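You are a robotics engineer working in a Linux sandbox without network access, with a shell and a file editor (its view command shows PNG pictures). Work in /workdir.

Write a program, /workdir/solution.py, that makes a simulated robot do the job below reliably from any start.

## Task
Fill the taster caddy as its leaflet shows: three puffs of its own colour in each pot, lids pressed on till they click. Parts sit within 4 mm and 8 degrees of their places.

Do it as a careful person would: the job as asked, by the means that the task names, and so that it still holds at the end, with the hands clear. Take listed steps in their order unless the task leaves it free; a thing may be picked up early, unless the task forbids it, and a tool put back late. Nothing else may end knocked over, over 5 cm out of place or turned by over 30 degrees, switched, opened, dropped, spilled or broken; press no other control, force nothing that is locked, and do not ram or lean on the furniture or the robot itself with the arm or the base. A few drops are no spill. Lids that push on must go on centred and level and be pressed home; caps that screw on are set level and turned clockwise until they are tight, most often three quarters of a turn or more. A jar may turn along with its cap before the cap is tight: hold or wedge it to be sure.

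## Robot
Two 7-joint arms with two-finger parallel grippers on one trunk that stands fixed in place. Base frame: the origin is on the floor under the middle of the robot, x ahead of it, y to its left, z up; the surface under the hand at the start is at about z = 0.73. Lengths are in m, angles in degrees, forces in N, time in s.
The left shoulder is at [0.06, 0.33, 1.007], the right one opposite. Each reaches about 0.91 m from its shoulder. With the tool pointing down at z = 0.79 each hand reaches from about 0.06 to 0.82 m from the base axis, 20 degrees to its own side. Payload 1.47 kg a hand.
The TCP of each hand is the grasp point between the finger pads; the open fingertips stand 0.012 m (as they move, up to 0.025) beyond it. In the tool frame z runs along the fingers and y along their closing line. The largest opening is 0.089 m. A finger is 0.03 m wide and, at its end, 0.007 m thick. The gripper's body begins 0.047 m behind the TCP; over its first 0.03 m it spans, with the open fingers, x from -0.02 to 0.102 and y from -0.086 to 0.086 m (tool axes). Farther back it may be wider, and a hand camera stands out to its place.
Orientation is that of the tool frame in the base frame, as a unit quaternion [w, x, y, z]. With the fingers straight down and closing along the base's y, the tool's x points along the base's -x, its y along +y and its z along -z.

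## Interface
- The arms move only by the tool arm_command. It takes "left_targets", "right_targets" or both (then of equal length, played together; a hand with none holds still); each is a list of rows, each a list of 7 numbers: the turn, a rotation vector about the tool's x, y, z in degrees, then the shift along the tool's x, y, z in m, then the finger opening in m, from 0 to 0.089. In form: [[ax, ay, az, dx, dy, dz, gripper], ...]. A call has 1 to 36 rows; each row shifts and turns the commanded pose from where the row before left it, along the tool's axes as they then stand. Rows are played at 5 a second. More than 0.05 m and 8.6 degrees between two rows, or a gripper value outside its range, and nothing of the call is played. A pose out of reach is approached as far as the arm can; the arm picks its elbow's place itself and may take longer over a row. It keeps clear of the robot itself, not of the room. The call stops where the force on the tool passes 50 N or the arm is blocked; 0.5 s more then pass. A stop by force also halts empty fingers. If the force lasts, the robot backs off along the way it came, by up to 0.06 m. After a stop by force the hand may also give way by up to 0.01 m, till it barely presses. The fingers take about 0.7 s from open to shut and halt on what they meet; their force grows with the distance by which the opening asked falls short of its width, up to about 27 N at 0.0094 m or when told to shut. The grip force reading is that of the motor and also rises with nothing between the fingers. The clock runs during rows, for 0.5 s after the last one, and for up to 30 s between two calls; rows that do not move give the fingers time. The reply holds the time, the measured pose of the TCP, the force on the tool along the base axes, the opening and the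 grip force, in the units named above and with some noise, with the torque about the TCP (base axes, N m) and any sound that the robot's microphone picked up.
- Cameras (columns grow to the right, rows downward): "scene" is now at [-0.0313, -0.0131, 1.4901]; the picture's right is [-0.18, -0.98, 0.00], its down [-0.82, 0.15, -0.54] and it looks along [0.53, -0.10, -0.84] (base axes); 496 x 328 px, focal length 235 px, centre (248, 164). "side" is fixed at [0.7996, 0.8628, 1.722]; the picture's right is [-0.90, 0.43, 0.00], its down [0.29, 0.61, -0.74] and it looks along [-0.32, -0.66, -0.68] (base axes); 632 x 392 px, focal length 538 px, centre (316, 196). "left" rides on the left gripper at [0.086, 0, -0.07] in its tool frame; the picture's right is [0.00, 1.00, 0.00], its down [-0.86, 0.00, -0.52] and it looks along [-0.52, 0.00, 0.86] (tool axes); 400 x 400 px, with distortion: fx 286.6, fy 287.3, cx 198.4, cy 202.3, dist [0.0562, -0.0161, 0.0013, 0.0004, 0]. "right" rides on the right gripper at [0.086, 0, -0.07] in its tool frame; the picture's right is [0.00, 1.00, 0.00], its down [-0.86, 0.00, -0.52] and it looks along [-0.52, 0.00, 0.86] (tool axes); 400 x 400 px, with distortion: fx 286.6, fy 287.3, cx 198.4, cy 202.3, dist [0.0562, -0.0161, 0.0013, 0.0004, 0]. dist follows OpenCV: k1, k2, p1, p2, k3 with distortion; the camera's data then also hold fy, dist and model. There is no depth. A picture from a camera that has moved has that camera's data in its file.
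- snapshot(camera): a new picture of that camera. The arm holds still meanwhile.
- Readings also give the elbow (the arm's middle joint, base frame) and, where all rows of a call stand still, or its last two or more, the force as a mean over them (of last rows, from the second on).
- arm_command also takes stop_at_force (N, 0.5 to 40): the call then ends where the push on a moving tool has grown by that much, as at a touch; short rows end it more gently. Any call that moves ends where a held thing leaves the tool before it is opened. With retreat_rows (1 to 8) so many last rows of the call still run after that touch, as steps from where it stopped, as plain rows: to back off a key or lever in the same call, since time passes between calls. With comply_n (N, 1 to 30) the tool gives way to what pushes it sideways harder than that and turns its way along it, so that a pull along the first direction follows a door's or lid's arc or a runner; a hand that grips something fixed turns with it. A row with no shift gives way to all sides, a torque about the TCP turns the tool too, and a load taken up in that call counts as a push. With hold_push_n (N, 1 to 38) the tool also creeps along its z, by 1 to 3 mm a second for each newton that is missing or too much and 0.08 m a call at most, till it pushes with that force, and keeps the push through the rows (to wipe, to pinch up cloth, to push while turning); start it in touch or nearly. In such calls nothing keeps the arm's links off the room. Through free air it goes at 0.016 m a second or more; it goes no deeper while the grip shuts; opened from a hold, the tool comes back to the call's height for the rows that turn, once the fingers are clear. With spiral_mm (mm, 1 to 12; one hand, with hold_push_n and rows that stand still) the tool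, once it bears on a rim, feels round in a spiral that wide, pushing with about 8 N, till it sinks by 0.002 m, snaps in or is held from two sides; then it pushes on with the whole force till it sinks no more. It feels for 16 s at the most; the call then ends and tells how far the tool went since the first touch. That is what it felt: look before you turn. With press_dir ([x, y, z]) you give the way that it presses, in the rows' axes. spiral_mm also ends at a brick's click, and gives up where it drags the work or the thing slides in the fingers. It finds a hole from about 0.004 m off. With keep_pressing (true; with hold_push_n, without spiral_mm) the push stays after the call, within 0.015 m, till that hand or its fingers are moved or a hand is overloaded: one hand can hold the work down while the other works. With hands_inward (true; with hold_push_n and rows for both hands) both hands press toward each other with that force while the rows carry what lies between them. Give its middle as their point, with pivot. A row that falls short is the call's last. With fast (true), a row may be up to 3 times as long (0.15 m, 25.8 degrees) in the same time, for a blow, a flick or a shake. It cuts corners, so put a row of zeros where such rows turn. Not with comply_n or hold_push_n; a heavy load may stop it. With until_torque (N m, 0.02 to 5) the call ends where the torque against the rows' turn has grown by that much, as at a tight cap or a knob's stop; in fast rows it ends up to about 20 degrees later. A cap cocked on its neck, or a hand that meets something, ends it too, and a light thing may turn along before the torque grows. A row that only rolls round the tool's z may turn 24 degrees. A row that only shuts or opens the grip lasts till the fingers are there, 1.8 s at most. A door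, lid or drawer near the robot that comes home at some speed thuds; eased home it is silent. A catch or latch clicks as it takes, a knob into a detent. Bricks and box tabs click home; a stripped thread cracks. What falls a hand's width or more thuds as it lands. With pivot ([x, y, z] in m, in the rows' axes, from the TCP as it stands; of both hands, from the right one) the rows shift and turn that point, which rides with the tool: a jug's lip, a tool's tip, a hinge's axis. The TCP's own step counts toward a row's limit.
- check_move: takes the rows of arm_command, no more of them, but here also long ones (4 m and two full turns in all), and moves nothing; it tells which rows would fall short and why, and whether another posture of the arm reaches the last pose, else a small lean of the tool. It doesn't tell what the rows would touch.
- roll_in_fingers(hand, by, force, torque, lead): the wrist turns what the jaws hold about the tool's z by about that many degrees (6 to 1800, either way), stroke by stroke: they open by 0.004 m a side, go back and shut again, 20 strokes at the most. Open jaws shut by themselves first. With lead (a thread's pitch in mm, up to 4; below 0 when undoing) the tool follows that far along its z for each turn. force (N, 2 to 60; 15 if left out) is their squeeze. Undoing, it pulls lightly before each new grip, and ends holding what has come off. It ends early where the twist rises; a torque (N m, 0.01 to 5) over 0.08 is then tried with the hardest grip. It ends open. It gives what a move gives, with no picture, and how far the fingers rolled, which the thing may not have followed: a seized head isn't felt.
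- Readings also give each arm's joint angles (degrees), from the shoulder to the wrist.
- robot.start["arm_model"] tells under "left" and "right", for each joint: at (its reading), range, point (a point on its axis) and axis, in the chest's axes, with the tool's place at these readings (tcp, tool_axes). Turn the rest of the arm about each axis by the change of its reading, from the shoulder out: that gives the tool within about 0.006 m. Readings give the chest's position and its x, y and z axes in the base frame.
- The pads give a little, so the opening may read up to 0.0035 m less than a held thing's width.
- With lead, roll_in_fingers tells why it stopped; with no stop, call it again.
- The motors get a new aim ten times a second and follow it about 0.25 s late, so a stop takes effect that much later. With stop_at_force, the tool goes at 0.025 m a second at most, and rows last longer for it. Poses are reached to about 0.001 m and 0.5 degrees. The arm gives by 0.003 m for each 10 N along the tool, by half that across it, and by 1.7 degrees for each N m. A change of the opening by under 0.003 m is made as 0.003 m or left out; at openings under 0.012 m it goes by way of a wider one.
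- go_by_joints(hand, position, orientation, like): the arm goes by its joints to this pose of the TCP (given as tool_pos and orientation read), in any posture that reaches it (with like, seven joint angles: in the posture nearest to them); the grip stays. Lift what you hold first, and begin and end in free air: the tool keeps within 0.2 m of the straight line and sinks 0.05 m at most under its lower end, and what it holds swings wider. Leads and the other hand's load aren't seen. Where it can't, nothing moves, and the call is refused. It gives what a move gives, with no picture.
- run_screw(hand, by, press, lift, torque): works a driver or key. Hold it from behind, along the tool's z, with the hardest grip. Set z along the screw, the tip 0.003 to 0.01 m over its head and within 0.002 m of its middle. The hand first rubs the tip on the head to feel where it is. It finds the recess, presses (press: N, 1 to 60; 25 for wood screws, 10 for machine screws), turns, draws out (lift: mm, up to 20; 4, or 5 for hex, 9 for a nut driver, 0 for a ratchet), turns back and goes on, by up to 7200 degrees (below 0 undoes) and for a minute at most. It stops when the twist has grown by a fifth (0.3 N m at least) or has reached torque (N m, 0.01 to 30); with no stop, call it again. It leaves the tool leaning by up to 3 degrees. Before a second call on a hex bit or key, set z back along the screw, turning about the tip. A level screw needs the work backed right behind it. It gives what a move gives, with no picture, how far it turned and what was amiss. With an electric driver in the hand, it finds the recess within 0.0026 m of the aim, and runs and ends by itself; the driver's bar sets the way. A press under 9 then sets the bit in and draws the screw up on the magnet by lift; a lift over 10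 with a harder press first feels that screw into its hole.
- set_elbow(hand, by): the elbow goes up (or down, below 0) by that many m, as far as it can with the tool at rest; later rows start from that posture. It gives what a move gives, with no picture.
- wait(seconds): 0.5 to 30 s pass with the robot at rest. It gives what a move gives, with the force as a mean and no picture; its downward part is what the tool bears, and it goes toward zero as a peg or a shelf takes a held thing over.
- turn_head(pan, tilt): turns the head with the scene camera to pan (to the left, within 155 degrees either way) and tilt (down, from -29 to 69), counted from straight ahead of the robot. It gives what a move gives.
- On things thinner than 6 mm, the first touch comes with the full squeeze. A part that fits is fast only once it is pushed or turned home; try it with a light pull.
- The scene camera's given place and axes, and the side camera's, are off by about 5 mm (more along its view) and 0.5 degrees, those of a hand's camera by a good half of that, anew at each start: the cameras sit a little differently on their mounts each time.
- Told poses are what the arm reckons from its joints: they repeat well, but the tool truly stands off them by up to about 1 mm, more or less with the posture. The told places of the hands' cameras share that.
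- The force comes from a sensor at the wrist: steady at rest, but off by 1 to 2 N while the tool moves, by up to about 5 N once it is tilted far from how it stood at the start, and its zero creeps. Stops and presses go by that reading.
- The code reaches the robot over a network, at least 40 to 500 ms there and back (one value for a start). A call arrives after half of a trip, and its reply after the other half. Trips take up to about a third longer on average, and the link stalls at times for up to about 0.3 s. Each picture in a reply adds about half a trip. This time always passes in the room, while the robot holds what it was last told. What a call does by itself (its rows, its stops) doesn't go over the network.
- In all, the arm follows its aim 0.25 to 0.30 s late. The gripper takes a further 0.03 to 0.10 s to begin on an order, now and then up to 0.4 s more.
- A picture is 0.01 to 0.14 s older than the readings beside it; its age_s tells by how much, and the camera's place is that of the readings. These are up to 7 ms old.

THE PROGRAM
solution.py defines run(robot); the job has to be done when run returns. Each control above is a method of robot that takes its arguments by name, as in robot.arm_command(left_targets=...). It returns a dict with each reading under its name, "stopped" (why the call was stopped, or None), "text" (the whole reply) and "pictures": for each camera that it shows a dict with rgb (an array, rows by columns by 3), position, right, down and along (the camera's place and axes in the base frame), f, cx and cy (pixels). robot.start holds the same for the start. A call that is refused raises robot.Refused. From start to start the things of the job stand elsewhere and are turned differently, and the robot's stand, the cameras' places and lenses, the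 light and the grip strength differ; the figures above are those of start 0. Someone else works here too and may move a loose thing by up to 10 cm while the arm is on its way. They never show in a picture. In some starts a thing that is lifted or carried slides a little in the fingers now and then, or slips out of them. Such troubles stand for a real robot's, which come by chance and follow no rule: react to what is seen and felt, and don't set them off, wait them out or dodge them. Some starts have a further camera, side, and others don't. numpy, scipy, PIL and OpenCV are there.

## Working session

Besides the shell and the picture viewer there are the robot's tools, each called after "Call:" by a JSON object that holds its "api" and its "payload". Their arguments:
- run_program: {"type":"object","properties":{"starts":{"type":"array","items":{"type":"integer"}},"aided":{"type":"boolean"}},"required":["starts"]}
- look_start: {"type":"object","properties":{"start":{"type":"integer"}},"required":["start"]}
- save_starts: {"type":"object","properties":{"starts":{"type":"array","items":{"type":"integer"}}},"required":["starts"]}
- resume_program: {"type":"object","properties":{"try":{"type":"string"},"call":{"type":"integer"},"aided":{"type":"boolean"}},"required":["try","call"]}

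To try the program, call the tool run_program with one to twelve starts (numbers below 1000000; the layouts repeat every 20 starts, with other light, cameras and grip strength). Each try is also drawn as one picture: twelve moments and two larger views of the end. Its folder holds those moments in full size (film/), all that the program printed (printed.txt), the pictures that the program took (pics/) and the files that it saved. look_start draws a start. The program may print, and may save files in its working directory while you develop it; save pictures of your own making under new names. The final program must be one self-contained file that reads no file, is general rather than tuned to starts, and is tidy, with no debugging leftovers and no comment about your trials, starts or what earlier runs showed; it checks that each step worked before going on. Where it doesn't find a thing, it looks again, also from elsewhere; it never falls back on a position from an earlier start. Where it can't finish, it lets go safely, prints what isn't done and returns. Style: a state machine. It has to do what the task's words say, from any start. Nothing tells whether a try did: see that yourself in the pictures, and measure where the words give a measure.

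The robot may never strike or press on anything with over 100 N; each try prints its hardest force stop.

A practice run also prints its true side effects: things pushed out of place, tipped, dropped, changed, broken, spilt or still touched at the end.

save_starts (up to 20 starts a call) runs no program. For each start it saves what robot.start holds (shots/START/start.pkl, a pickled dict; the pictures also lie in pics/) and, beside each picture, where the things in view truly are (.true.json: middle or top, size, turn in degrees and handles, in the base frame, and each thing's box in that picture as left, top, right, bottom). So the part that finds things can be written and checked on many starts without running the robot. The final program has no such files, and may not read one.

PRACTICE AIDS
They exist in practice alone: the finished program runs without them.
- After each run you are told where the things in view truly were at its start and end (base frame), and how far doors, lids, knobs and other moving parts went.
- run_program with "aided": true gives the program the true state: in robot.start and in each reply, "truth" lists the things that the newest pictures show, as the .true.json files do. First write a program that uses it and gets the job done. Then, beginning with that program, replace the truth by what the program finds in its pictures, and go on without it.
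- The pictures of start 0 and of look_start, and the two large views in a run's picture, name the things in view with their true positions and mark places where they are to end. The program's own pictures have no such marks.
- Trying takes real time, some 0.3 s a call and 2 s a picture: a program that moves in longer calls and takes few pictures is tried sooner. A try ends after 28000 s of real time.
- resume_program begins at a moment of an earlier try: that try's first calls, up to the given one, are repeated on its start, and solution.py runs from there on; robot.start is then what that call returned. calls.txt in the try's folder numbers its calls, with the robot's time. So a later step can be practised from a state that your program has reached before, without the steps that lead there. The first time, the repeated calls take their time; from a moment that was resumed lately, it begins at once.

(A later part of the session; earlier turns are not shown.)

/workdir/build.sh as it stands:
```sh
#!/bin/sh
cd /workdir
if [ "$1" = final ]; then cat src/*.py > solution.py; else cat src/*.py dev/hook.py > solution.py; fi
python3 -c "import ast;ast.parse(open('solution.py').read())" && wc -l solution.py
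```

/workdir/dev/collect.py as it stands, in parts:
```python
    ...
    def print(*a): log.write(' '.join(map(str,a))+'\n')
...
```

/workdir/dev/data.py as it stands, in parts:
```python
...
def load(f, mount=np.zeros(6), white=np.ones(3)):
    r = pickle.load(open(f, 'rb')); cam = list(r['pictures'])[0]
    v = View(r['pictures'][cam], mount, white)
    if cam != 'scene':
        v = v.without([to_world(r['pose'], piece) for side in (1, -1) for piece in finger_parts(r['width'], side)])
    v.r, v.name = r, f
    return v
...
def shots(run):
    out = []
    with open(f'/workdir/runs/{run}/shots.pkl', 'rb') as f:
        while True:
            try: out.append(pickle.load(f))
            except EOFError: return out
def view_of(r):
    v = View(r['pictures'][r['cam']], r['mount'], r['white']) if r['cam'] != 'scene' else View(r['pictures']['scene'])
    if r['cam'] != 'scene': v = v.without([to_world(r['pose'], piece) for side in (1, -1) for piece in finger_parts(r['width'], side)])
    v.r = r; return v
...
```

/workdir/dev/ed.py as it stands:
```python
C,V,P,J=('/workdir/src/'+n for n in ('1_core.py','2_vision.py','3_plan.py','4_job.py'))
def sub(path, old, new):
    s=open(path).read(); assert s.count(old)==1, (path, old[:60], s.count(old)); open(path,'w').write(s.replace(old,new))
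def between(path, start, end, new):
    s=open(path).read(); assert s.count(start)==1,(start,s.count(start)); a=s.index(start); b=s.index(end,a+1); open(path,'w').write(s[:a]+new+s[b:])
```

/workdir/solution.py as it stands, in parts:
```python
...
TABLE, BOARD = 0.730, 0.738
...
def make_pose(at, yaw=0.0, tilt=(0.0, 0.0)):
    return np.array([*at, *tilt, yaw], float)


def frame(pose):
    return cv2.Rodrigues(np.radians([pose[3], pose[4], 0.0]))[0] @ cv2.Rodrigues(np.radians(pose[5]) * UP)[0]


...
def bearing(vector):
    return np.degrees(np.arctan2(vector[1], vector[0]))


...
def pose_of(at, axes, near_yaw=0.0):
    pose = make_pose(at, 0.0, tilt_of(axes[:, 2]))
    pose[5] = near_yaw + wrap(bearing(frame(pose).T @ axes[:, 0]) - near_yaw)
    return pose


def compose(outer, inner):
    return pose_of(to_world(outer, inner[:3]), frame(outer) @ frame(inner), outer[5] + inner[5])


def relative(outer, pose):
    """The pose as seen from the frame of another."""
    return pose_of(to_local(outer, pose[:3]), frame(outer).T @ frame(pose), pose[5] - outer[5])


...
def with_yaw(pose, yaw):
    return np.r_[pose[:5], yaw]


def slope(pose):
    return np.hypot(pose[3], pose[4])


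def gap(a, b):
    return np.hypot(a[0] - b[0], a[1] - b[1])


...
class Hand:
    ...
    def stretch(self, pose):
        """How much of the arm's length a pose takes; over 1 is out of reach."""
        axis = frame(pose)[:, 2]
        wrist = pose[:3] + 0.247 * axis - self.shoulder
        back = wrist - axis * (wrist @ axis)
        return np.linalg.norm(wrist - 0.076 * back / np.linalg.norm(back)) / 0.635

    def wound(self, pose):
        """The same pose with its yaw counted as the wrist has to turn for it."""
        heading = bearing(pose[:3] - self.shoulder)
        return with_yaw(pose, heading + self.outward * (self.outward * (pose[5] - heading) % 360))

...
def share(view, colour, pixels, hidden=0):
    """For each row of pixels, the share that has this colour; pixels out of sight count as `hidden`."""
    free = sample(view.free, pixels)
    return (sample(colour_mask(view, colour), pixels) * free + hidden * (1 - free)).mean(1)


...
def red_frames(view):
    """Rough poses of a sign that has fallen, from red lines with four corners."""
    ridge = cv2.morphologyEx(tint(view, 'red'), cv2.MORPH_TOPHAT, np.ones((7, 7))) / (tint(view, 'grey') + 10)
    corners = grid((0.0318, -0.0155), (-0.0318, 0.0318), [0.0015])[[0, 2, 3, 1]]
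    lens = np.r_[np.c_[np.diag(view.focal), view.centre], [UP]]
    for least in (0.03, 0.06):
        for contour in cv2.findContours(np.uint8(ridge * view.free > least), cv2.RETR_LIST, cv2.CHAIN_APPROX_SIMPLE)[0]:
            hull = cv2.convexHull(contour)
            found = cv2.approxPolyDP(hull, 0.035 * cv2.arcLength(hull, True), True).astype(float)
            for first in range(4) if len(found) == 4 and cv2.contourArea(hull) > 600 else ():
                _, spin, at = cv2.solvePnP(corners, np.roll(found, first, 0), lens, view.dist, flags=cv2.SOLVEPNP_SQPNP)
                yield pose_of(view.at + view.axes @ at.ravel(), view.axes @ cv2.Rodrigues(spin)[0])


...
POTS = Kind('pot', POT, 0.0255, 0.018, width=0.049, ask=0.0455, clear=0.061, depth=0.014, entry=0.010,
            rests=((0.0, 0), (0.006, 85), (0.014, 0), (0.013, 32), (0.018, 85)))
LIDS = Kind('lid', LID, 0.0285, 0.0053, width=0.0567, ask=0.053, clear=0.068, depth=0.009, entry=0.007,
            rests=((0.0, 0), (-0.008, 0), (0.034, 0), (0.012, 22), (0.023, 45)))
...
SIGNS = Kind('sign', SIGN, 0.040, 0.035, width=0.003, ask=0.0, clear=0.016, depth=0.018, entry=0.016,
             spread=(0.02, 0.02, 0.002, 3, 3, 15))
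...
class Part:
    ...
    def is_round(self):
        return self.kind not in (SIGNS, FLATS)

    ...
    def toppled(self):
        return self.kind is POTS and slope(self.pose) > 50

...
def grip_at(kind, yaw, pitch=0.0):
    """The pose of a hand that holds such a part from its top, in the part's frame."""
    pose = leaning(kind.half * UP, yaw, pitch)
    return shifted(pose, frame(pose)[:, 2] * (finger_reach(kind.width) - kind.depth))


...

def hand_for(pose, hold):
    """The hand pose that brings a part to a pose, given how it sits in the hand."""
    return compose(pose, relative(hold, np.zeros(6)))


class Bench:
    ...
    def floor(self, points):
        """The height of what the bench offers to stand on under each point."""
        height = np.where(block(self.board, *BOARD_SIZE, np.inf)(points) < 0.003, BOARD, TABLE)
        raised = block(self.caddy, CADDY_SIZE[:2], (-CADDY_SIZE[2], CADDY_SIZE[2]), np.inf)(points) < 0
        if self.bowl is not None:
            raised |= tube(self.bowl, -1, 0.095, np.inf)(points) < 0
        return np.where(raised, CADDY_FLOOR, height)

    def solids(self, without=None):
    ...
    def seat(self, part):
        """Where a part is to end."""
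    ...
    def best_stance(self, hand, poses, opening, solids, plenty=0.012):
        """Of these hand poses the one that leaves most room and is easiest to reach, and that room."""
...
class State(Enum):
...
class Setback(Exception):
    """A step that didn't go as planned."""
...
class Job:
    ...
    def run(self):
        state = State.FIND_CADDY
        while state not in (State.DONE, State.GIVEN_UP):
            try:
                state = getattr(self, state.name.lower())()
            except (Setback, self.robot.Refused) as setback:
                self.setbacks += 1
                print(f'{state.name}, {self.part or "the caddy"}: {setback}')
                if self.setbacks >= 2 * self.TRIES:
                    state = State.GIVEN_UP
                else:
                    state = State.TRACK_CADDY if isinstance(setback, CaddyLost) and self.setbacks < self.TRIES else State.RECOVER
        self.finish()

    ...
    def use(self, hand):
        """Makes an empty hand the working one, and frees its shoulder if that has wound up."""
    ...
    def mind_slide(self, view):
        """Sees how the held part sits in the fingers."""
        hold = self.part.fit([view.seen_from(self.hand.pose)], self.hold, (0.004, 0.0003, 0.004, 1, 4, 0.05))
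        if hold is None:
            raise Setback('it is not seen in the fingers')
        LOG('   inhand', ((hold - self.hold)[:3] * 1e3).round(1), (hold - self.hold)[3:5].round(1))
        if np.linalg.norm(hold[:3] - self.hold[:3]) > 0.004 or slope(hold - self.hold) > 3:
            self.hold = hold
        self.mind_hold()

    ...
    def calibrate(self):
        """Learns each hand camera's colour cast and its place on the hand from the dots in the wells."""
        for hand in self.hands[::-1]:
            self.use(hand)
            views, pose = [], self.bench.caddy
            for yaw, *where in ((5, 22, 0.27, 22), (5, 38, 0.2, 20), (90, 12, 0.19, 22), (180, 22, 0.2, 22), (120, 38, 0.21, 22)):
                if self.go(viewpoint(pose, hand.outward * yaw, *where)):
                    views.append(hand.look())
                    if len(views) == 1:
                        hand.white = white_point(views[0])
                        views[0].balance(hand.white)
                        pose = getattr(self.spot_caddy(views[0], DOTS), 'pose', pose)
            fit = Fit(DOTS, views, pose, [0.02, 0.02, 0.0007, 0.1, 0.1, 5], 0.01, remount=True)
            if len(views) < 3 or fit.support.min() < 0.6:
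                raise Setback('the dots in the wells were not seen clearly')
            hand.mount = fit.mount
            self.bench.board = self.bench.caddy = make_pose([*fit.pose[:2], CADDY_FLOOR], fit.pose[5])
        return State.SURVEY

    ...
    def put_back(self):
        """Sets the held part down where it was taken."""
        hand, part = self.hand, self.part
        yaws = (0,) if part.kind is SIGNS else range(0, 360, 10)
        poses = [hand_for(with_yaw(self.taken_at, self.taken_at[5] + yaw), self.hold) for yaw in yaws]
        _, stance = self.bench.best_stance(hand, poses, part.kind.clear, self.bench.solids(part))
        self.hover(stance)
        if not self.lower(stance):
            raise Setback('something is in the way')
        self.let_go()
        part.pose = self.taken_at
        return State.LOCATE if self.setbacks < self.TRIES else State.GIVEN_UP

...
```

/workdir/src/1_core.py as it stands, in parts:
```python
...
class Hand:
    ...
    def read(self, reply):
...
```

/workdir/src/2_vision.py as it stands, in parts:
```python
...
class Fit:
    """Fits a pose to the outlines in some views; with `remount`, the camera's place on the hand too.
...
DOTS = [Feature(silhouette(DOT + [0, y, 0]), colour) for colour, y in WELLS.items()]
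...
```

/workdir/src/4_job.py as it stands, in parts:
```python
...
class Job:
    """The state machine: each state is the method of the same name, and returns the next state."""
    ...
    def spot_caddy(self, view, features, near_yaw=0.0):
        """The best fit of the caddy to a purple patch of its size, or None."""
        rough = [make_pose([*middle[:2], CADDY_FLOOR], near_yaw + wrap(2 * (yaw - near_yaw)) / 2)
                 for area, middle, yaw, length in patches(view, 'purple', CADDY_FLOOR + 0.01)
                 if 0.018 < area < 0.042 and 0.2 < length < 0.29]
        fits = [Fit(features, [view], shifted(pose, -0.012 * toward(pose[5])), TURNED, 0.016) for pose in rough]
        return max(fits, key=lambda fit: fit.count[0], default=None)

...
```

```bash
cd /workdir && cat > /tmp/cal.py <<'E'
exec(open('dev/data.py').read())
import itertools
def first(run,n):
    out=[]
    with open(f'/workdir/runs/{run}/shots.pkl','rb') as f:
        try:
            for _ in range(n): out.append(pickle.load(f))
        except EOFError: pass
    return out
for p in sorted(glob.glob('runs/*/shots.pkl')):
    run=p.split('/')[1]
    if int(run[:3])<21: continue
    S=first(run,26)
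    C=[r for r in S if r['state']=='CALIBRATE']
    if not C: continue
    j=Job(FakeRobot)
    for k in range(0,len(C),5):
        R=C[k:k+5]
        if len(R)<5 or len({r['side'] for r in R})>1: continue
        for r in R: r['mount']=np.zeros(6); r['white']=R[1]['white']
        V=[view_of(r) for r in R]
        pose=getattr(j.spot_caddy(V[0],DOTS),'pose',R[0]['caddy'])
        fit=Fit(DOTS,V,pose,[0.02,0.02,0.0007,0.1,0.1,5],0.01,remount=True)
        print(run,R[0]['side'],fit.support.round(2),fit.count,(fit.mount*[1e3,1e3,1e3,1,1,1]).round(2))
E
python3 /tmp/cal.py | tail -50
```

```text
023_start17 left [1. 1. 1. 1. 1.] [143. 182. 178. 195. 187.] [-0.92  1.04  3.27  0.09 -0.02 -0.22]
023_start17 right [1. 1. 1. 1. 1.] [137. 179. 180. 190. 180.] [-1.43  0.95  0.9  -0.01  0.21  0.05]
024_start26 left [1. 1. 1. 1. 1.] [140. 181. 190. 191. 178.] [ 3.58  1.98  0.81  0.28  0.1  -0.05]
024_start26 right [1.   1.   0.69 1.   0.98] [140. 179. 126. 193. 177.] [-0.75 -1.1   4.47 -0.49 -0.08 -0.04]
024_start37 left [1. 1. 1. 1. 1.] [143. 182. 179. 196. 185.] [ 0.51  0.31  4.93  0.02  0.02 -0.16]
024_start37 right [1. 1. 1. 1. 1.] [140. 179. 178. 196. 186.] [ 0.56  0.3   5.15 -0.55 -0.2   0.14]
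028_start45 left [1. 1. 1. 1. 1.] [142. 179. 180. 190. 182.] [ 1.53  0.26 -0.1  -0.12 -0.5   0.22]
028_start45 right [1. 1. 1. 1. 1.] [140. 179. 182. 196. 183.] [-2.45  2.1   5.1   0.04 -0.1   0.43]
028_start49 left [1. 1. 1. 1. 1.] [138. 172. 184. 178. 170.] [ -0.82   0.51 -11.83  -0.05   0.08   0.41]
028_start49 right [1. 1. 1. 1. 1.] [136. 173. 173. 183. 180.] [ 3.    0.24 -4.49 -0.11  0.38 -0.02]
029_start43 left [1.   1.   1.   1.   0.99] [132. 172. 185. 182. 170.] [ 1.48 -0.14 -8.59 -0.48  0.26 -0.06]
029_start43 right [1. 1. 1. 1. 1.] [137. 174. 183. 186. 177.] [-0.74  1.07 -1.26  0.01  0.02 -0.27]
029_start49 left [1. 1. 1. 1. 1.] [139. 171. 188. 178. 168.] [ -1.37   0.5  -11.44   0.01   0.27   0.19]
029_start49 right [1. 1. 1. 1. 1.] [134. 175. 176. 182. 178.] [ 2.74  0.37 -3.94  0.05  0.42  0.14]
030_start10 left [1. 1. 1. 1. 1.] [143. 181. 178. 193. 185.] [-1.05  0.73  1.28 -0.21 -0.12 -0.34]
030_start10 right [1.   1.   1.   1.   0.99] [132. 174. 190. 174. 168.] [ 0.93 -4.42 -7.09 -0.04 -0.01  0.1 ]
030_start11 left [1. 1. 1. 1. 1.] [137. 179. 182. 188. 180.] [-1.01  0.08 -0.29  0.21 -0.04  0.08]
030_start11 right [1. 1. 1. 1. 1.] [137. 175. 181. 185. 178.] [ 0.54  0.33 -2.05 -0.08  0.08  0.  ]
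030_start15 left [1. 1. 1. 1. 1.] [134. 176. 189. 185. 173.] [ 0.94  0.78 -4.62 -0.05  0.22 -0.06]
030_start15 right [1. 1. 1. 1. 1.] [140. 176. 176. 195. 184.] [ 0.6   2.17  3.35 -0.26 -0.13 -0.05]
030_start17 left [1. 1. 1. 1. 1.] [143. 182. 178. 196. 185.] [-1.24  0.33  3.03 -0.14  0.07 -0.22]
030_start17 right [1. 1. 1. 1. 1.] [137. 178. 180. 188. 180.] [-1.4   0.63  0.65 -0.15  0.29 -0.31]
030_start18 left [1. 1. 1. 1. 1.] [135. 171. 180. 185. 175.] [ 2.74  3.   -7.15 -0.35 -0.1  -0.02]
030_start18 right [1. 1. 1. 1. 1.] [140. 181. 173. 195. 188.] [ 0.66  1.65  5.44 -0.04  0.37 -0.03]
030_start42 left [1. 1. 1. 1. 1.] [133. 175. 171. 192. 185.] [-3.41  2.   -2.22 -0.36 -0.1   0.01]
030_start42 right [1. 1. 1. 1. 1.] [137. 177. 189. 185. 175.] [-2.16 -1.08 -0.28 -0.01  0.06 -0.18]
030_start44 left [1. 1. 1. 1. 1.] [132. 171. 185. 178. 169.] [ -1.23  -0.86 -11.42  -0.3   -0.02   0.15]
030_start44 right [1. 1. 1. 1. 1.] [135. 175. 177. 183. 177.] [ 2.38  0.16 -4.47  0.05  0.29 -0.08]
030_start46 left [1. 1. 1. 1. 1.] [137. 178. 184. 188. 180.] [ 0.96  1.07 -1.79  0.07 -0.24  0.13]
030_start46 right [1. 1. 1. 1. 1.] [137. 178. 181. 189. 181.] [-0.5  -0.57  1.71 -0.12  0.33 -0.11]
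030_start48 left [1. 1. 1. 1. 1.] [137. 182. 176. 192. 188.] [-3.42 -0.73  1.85 -0.13 -0.15  0.1 ]
030_start48 right [1. 1. 1. 1. 1.] [139. 179. 179. 189. 183.] [ 1.58 -0.36  1.6  -0.03  0.18 -0.06]
030_start49 left [1. 1. 1. 1. 1.] [140. 171. 185. 178. 170.] [ -1.18   0.67 -11.57   0.04   0.21   0.22]
030_start49 right [1. 1. 1. 1. 1.] [134. 172. 175. 183. 179.] [ 2.94  0.46 -4.42 -0.03  0.38 -0.01]
031_start20 left [1. 1. 1. 1. 1.] [140. 178. 179. 188. 181.] [-1.16  1.86 -1.25  0.06  0.03  0.09]
031_start20 right [1. 1. 1. 1. 1.] [140. 179. 178. 190. 183.] [ 2.24 -1.13  2.94 -0.08  0.14 -0.14]
031_start24 left [1. 1. 1. 1. 1.] [138. 175. 172. 193. 185.] [ 0.96  3.33 -1.46 -0.36 -0.55  0.39]
031_start24 right [1. 1. 1. 1. 1.] [138. 172. 179. 186. 178.] [ 0.65 -0.02 -2.03 -0.54 -0.03  0.42]
031_start26 left [1. 1. 1. 1. 1.] [138. 179. 188. 190. 178.] [3.52 1.69 0.5  0.19 0.08 0.06]
031_start26 right [1.   0.98 0.59 1.   1.  ] [139. 175. 108. 192. 181.] [-0.82 -0.78  4.31 -0.41 -0.11  0.05]
031_start26 left [1. 1. 1. 1. 1.] [139. 181. 182. 190. 181.] [ 3.3   1.07  1.    0.1   0.2  -0.09]
031_start26 right [1.   1.   0.74 1.   0.97] [138. 179. 136. 193. 176.] [-0.68 -1.43  4.66 -0.55 -0.09 -0.07]
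031_start28 left [1. 1. 1. 1. 1.] [141. 179. 175. 193. 187.] [-4.1   0.61  1.37 -0.29  0.29  0.17]
031_start28 right [1. 1. 1. 1. 1.] [137. 182. 185. 186. 180.] [-1.13 -2.06  1.66  0.14  0.46 -0.15]
031_start30 left [1.   1.   1.   1.   0.95] [140. 173. 177. 185. 167.] [-0.46  0.16 -5.98 -0.64  0.06 -0.07]
031_start30 right [1. 1. 1. 1. 1.] [140. 177. 182. 187. 178.] [ 0.39  1.29  0.34  0.14 -0.24  0.15]
031_start35 left [1. 1. 1. 1. 1.] [137. 181. 182. 195. 184.] [ 2.28  1.01  2.51 -0.1   0.05  0.18]
031_start35 right [1. 1. 1. 1. 1.] [138. 177. 176. 192. 181.] [ 0.5   2.27  1.57  0.05 -0.   -0.12]
```

```bash
cd /workdir && cp -r src dev/src_before_final && python3 - <<'E'
exec(open('dev/ed.py').read())
sub(J,"""            fit = Fit(DOTS, views, pose, [0.02, 0.02, 0.0007, 0.1, 0.1, 5], 0.01, remount=True)
            if len(views) < 3 or fit.support.min() < 0.6:
""","""            if len(views) < 3:
                raise Setback('the arm does not get round it')
            fit = Fit(DOTS, views, pose, [0.02, 0.02, 0.0007, 0.1, 0.1, 5], 0.01, remount=True)
            if (fit.support > 0.6).sum() < 3:
""")
sub(J,"""        LOG('   inhand', ((hold - self.hold)[:3] * 1e3).round(1), (hold - self.hold)[3:5].round(1))
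""","")
sub(J,"""            except (Setback, self.robot.Refused) as setback:
                self.setbacks += 1
                print(f'{state.name}, {self.part or "the caddy"}: {setback}')
                if self.setbacks >= 2 * self.TRIES:
                    state = State.GIVEN_UP
                else:
                    state = State.TRACK_CADDY if isinstance(setback, CaddyLost) and self.setbacks < self.TRIES else State.RECOVER
""","""            except (Setback, self.robot.Refused) as setback:
                self.setbacks += 1
                print(f'{state.name}, {self.part or "the caddy"}: {setback}')
                if isinstance(setback, CaddyLost) and self.setbacks < self.TRIES:
                    state = State.TRACK_CADDY
                else:
                    state = State.RECOVER if self.setbacks < 2 * self.TRIES else State.GIVEN_UP
""")
sub(V,"""                _, spin, at = cv2.solvePnP(corners, np.roll(found, first, 0), lens, view.dist, flags=cv2.SOLVEPNP_SQPNP)
                yield pose_of(view.at + view.axes @ at.ravel(), view.axes @ cv2.Rodrigues(spin)[0])
""","""                solved, spin, at = cv2.solvePnP(corners, np.roll(found, first, 0), lens, view.dist, flags=cv2.SOLVEPNP_SQPNP)
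                if solved:
                    yield pose_of(view.at + view.axes @ at.ravel(), view.axes @ cv2.Rodrigues(spin)[0])
""")
E
./build.sh final; python3 -m pyflakes solution.py 2>&1 | head; awk 'length>125{print FILENAME": "FNR": "length}' solution.py | wc -l;  awk 'length>130{print FNR": "length}' solution.py
python3 - <<'E'
import ast,re,collections
s=open('/workdir/solution.py').read(); t=ast.parse(s)
names=set()
for n in ast.walk(t):
    if isinstance(n,(ast.FunctionDef,ast.ClassDef)): names.add(n.name)
    if isinstance(n,ast.Name) and isinstance(n.ctx,ast.Store): names.add(n.id)
    if isinstance(n,ast.Attribute) and isinstance(n.ctx,ast.Store): names.add(n.attr)
    if isinstance(n,ast.arg): names.add(n.arg)
print([n for n in sorted(names) if len(re.findall(r'\b'+n+r'\b',s))<2])
print(re.findall(r'open\(|truth|LOG|pickle|debug',s))
E
```

```text
1665 solution.py
python3.13: No module named pyflakes
12
289: 132
1257: 134
['__str__', 'calibrate', 'carry', 'check', 'choose', 'find_caddy', 'hand_over', 'insert', 'locate', 'press', 'put_back', 'recover', 'search', 'set_right', 'survey', 'track_caddy']
[]
```

```bash
cd /workdir && awk 'length>124{print FILENAME":"FNR": "$0}' src/*.py
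```

```text
src/1_core.py:289:         self.read(self.robot.go_by_joints(hand=self.side, position=self.pose[:3].tolist(), orientation=self.orientation, like=like))
src/2_vision.py:146:         normals *= np.sign(((beside - pixels) * normals).sum(1))[:, None] / (np.linalg.norm(normals, axis=1)[:, None] + 1e-9)
src/2_vision.py:272:     return share(view, colour, np.hstack(inside)) - np.maximum(*(share(view, colour, zone, hidden=1) for zone in (above, below)))
src/2_vision.py:294:                 solved, spin, at = cv2.solvePnP(corners, np.roll(found, first, 0), lens, view.dist, flags=cv2.SOLVEPNP_SQPNP)
src/2_vision.py:359:         sheet = np.linspace([(0.02, half), (0.02, -half), (foot, -0.2)], [(0.16, half), (0.16, -half), (foot, 0.2)], 20, axis=1)
src/3_plan.py:195:         poses = [hand_for(with_yaw(seat, seat[5] + yaw), hold) for yaw in ((0,) if part.kind is SIGNS else range(0, 360, 10))]
src/3_plan.py:234:         yaws = np.arange(0, 360, 10) + part.toppled() * bearing(frame(part.pose)[:, 2]) if part.is_round() else (part.pose[5],)
src/3_plan.py:238:             room, pose = self.best_stance(hand, (p for p in poses if p is not None and slope(p) < 36), part.kind.clear, solids)
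src/4_job.py:78:                 part.pose = make_pose([*part.pose[:2], self.bench.floor(part.pose[None, :3])[0] + part.kind.half], part.pose[5])
src/4_job.py:112:         return sorted(self.hands, key=lambda hand: max(gap(hand.shoulder, at) for at in places) - 0.15 * (hand is self.hand))
src/4_job.py:189:                  if other.colour == part.colour and other.is_round() and part.is_round() and not (other.placed and part.kind is LIDS)]
src/4_job.py:225:             effort = [(1 if hand is self.hand else 3) + abs(hand.wound(pose)[5] - hand.pose[5]) / 400 for hand, pose in options]
src/4_job.py:317:             for yaw, *where in ((5, 22, 0.27, 22), (5, 38, 0.2, 20), (90, 12, 0.19, 22), (180, 22, 0.2, 22), (120, 38, 0.21, 22)):
src/4_job.py:367:             if part.kind is POTS and (part.toppled() or (part.fallen and self.bench.floor(part.pose[None, :3])[0] <= BOARD)):
src/4_job.py:457:         pitch = next((pitch for pitch in (0, -12, -24) if taker.stretch(compose(seat, grip_at(SIGNS, yaw, pitch))) < 0.97), -36)
src/4_job.py:540:         _, pose = self.bench.best_stance(hand, [with_yaw(pose, yaw) for yaw in range(0, 360, 10)], 0.016, self.bench.solids(lid))
```

```bash
cd /workdir && python3 - <<'E'
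exec(open('dev/ed.py').read())
sub(C,"""        self.read(self.robot.go_by_joints(hand=self.side, position=self.pose[:3].tolist(), orientation=self.orientation, like=like))
""","""        position = self.pose[:3].tolist()
        self.read(self.robot.go_by_joints(hand=self.side, position=position, orientation=self.orientation, like=like))
""")
sub(V,"""        normals *= np.sign(((beside - pixels) * normals).sum(1))[:, None] / (np.linalg.norm(normals, axis=1)[:, None] + 1e-9)
""","""        normals *= (np.sign(((beside - pixels) * normals).sum(1)) / (np.linalg.norm(normals, axis=1) + 1e-9))[:, None]
""")
sub(V,"""    return share(view, colour, np.hstack(inside)) - np.maximum(*(share(view, colour, zone, hidden=1) for zone in (above, below)))
""","""    spilled = np.maximum(share(view, colour, above, hidden=1), share(view, colour, below, hidden=1))
    return share(view, colour, np.hstack(inside)) - spilled
""")
sub(V,"""                solved, spin, at = cv2.solvePnP(corners, np.roll(found, first, 0), lens, view.dist, flags=cv2.SOLVEPNP_SQPNP)
""","""                pixels = np.roll(found, first, 0)
                solved, spin, at = cv2.solvePnP(corners, pixels, lens, view.dist, flags=cv2.SOLVEPNP_SQPNP)
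""")
sub(V,"""        sheet = np.linspace([(0.02, half), (0.02, -half), (foot, -0.2)], [(0.16, half), (0.16, -half), (foot, 0.2)], 20, axis=1)
""","""        sheet = np.linspace([(0.02, half), (0.02, -half), (foot, -0.2)],
                            [(0.16, half), (0.16, -half), (foot, 0.2)], 20, axis=1)
""")
sub(P,"""        poses = [hand_for(with_yaw(seat, seat[5] + yaw), hold) for yaw in ((0,) if part.kind is SIGNS else range(0, 360, 10))]
""","""        poses = hands_for(part, seat, hold)
""")
sub(P,"""def hand_for(pose, hold):
    \"\"\"The hand pose that brings a part to a pose, given how it sits in the hand.\"\"\"
    return compose(pose, relative(hold, np.zeros(6)))
""","""def hands_for(part, pose, hold):
    \"\"\"The hand poses that bring a part to a pose, given how it sits in the hand; a round one may be turned any way.\"\"\"
    yaws = range(0, 360, 10) if part.is_round() else (0,)
    return [compose(with_yaw(pose, pose[5] + yaw), relative(hold, np.zeros(6))) for yaw in yaws]
""")
sub(J,"""        yaws = (0,) if part.kind is SIGNS else range(0, 360, 10)
        poses = [hand_for(with_yaw(self.taken_at, self.taken_at[5] + yaw), self.hold) for yaw in yaws]
""","""        poses = hands_for(part, self.taken_at, self.hold)
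""")
sub(P,"""        yaws = np.arange(0, 360, 10) + part.toppled() * bearing(frame(part.pose)[:, 2]) if part.is_round() else (part.pose[5],)
""","""        mouth = bearing(frame(part.pose)[:, 2]) if part.toppled() else 0
        yaws = mouth + np.arange(0, 360, 10) if part.is_round() else (part.pose[5],)
""")
sub(P,"""            room, pose = self.best_stance(hand, (p for p in poses if p is not None and slope(p) < 36), part.kind.clear, solids)
""","""            poses = [pose for pose in poses if pose is not None and slope(pose) < 36]
            room, pose = self.best_stance(hand, poses, part.kind.clear, solids)
""")
sub(J,"""                part.pose = make_pose([*part.pose[:2], self.bench.floor(part.pose[None, :3])[0] + part.kind.half], part.pose[5])
""","""                floor = self.bench.floor(part.pose[None, :3])[0]
                part.pose = make_pose([*part.pose[:2], floor + part.kind.half], part.pose[5])
""")
sub(J,"""        return sorted(self.hands, key=lambda hand: max(gap(hand.shoulder, at) for at in places) - 0.15 * (hand is self.hand))
""","""        far = {hand: max(gap(hand.shoulder, at) for at in places) - 0.15 * (hand is self.hand) for hand in self.hands}
        return sorted(far, key=far.get)
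""")
sub(J,"""                 if other.colour == part.colour and other.is_round() and part.is_round() and not (other.placed and part.kind is LIDS)]
""","""                 if other.colour == part.colour and other.is_round() and part.is_round()
                 and not (other.placed and part.kind is LIDS)]
""")
sub(J,"""            effort = [(1 if hand is self.hand else 3) + abs(hand.wound(pose)[5] - hand.pose[5]) / 400 for hand, pose in options]
""","""            effort = [(1 if hand is self.hand else 3) + abs(hand.wound(pose)[5] - hand.pose[5]) / 400
                      for hand, pose in options]
""")
sub(J,"""        for hand in self.hands[::-1]:
            self.use(hand)
            views, pose = [], self.bench.caddy
            for yaw, *where in ((5, 22, 0.27, 22), (5, 38, 0.2, 20), (90, 12, 0.19, 22), (180, 22, 0.2, 22), (120, 38, 0.21, 22)):
""","""        outlooks = ((5, 22, 0.27, 22), (5, 38, 0.2, 20), (90, 12, 0.19, 22), (180, 22, 0.2, 22), (120, 38, 0.21, 22))
        for hand in self.hands[::-1]:
            self.use(hand)
            views, pose = [], self.bench.caddy
            for yaw, *where in outlooks:
""")
sub(J,"""            if part.kind is POTS and (part.toppled() or (part.fallen and self.bench.floor(part.pose[None, :3])[0] <= BOARD)):
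""","""            dropped = part.fallen and self.bench.floor(part.pose[None, :3])[0] <= BOARD
            if part.kind is POTS and (part.toppled() or dropped):
""")
sub(J,"""        pitch = next((pitch for pitch in (0, -12, -24) if taker.stretch(compose(seat, grip_at(SIGNS, yaw, pitch))) < 0.97), -36)
""","""        pitches = (pitch for pitch in (0, -12, -24) if taker.stretch(compose(seat, grip_at(SIGNS, yaw, pitch))) < 0.97)
        pitch = next(pitches, -36)
""")
sub(J,"""        _, pose = self.bench.best_stance(hand, [with_yaw(pose, yaw) for yaw in range(0, 360, 10)], 0.016, self.bench.solids(lid))
""","""        poses = [with_yaw(pose, yaw) for yaw in range(0, 360, 10)]
        _, pose = self.bench.best_stance(hand, poses, 0.016, self.bench.solids(lid))
""")
E
grep -n "hand_for" src/*.py dev/hook.py; ./build.sh final; awk 'length>124' solution.py | wc -l; python3 -c "
import solution; print('ok')"; rm -rf __pycache__; df -h /workdir | tail -1
```

```text
1679 solution.py
0
ok
/dev/vda        252G  3.5G   78G   5% /
```

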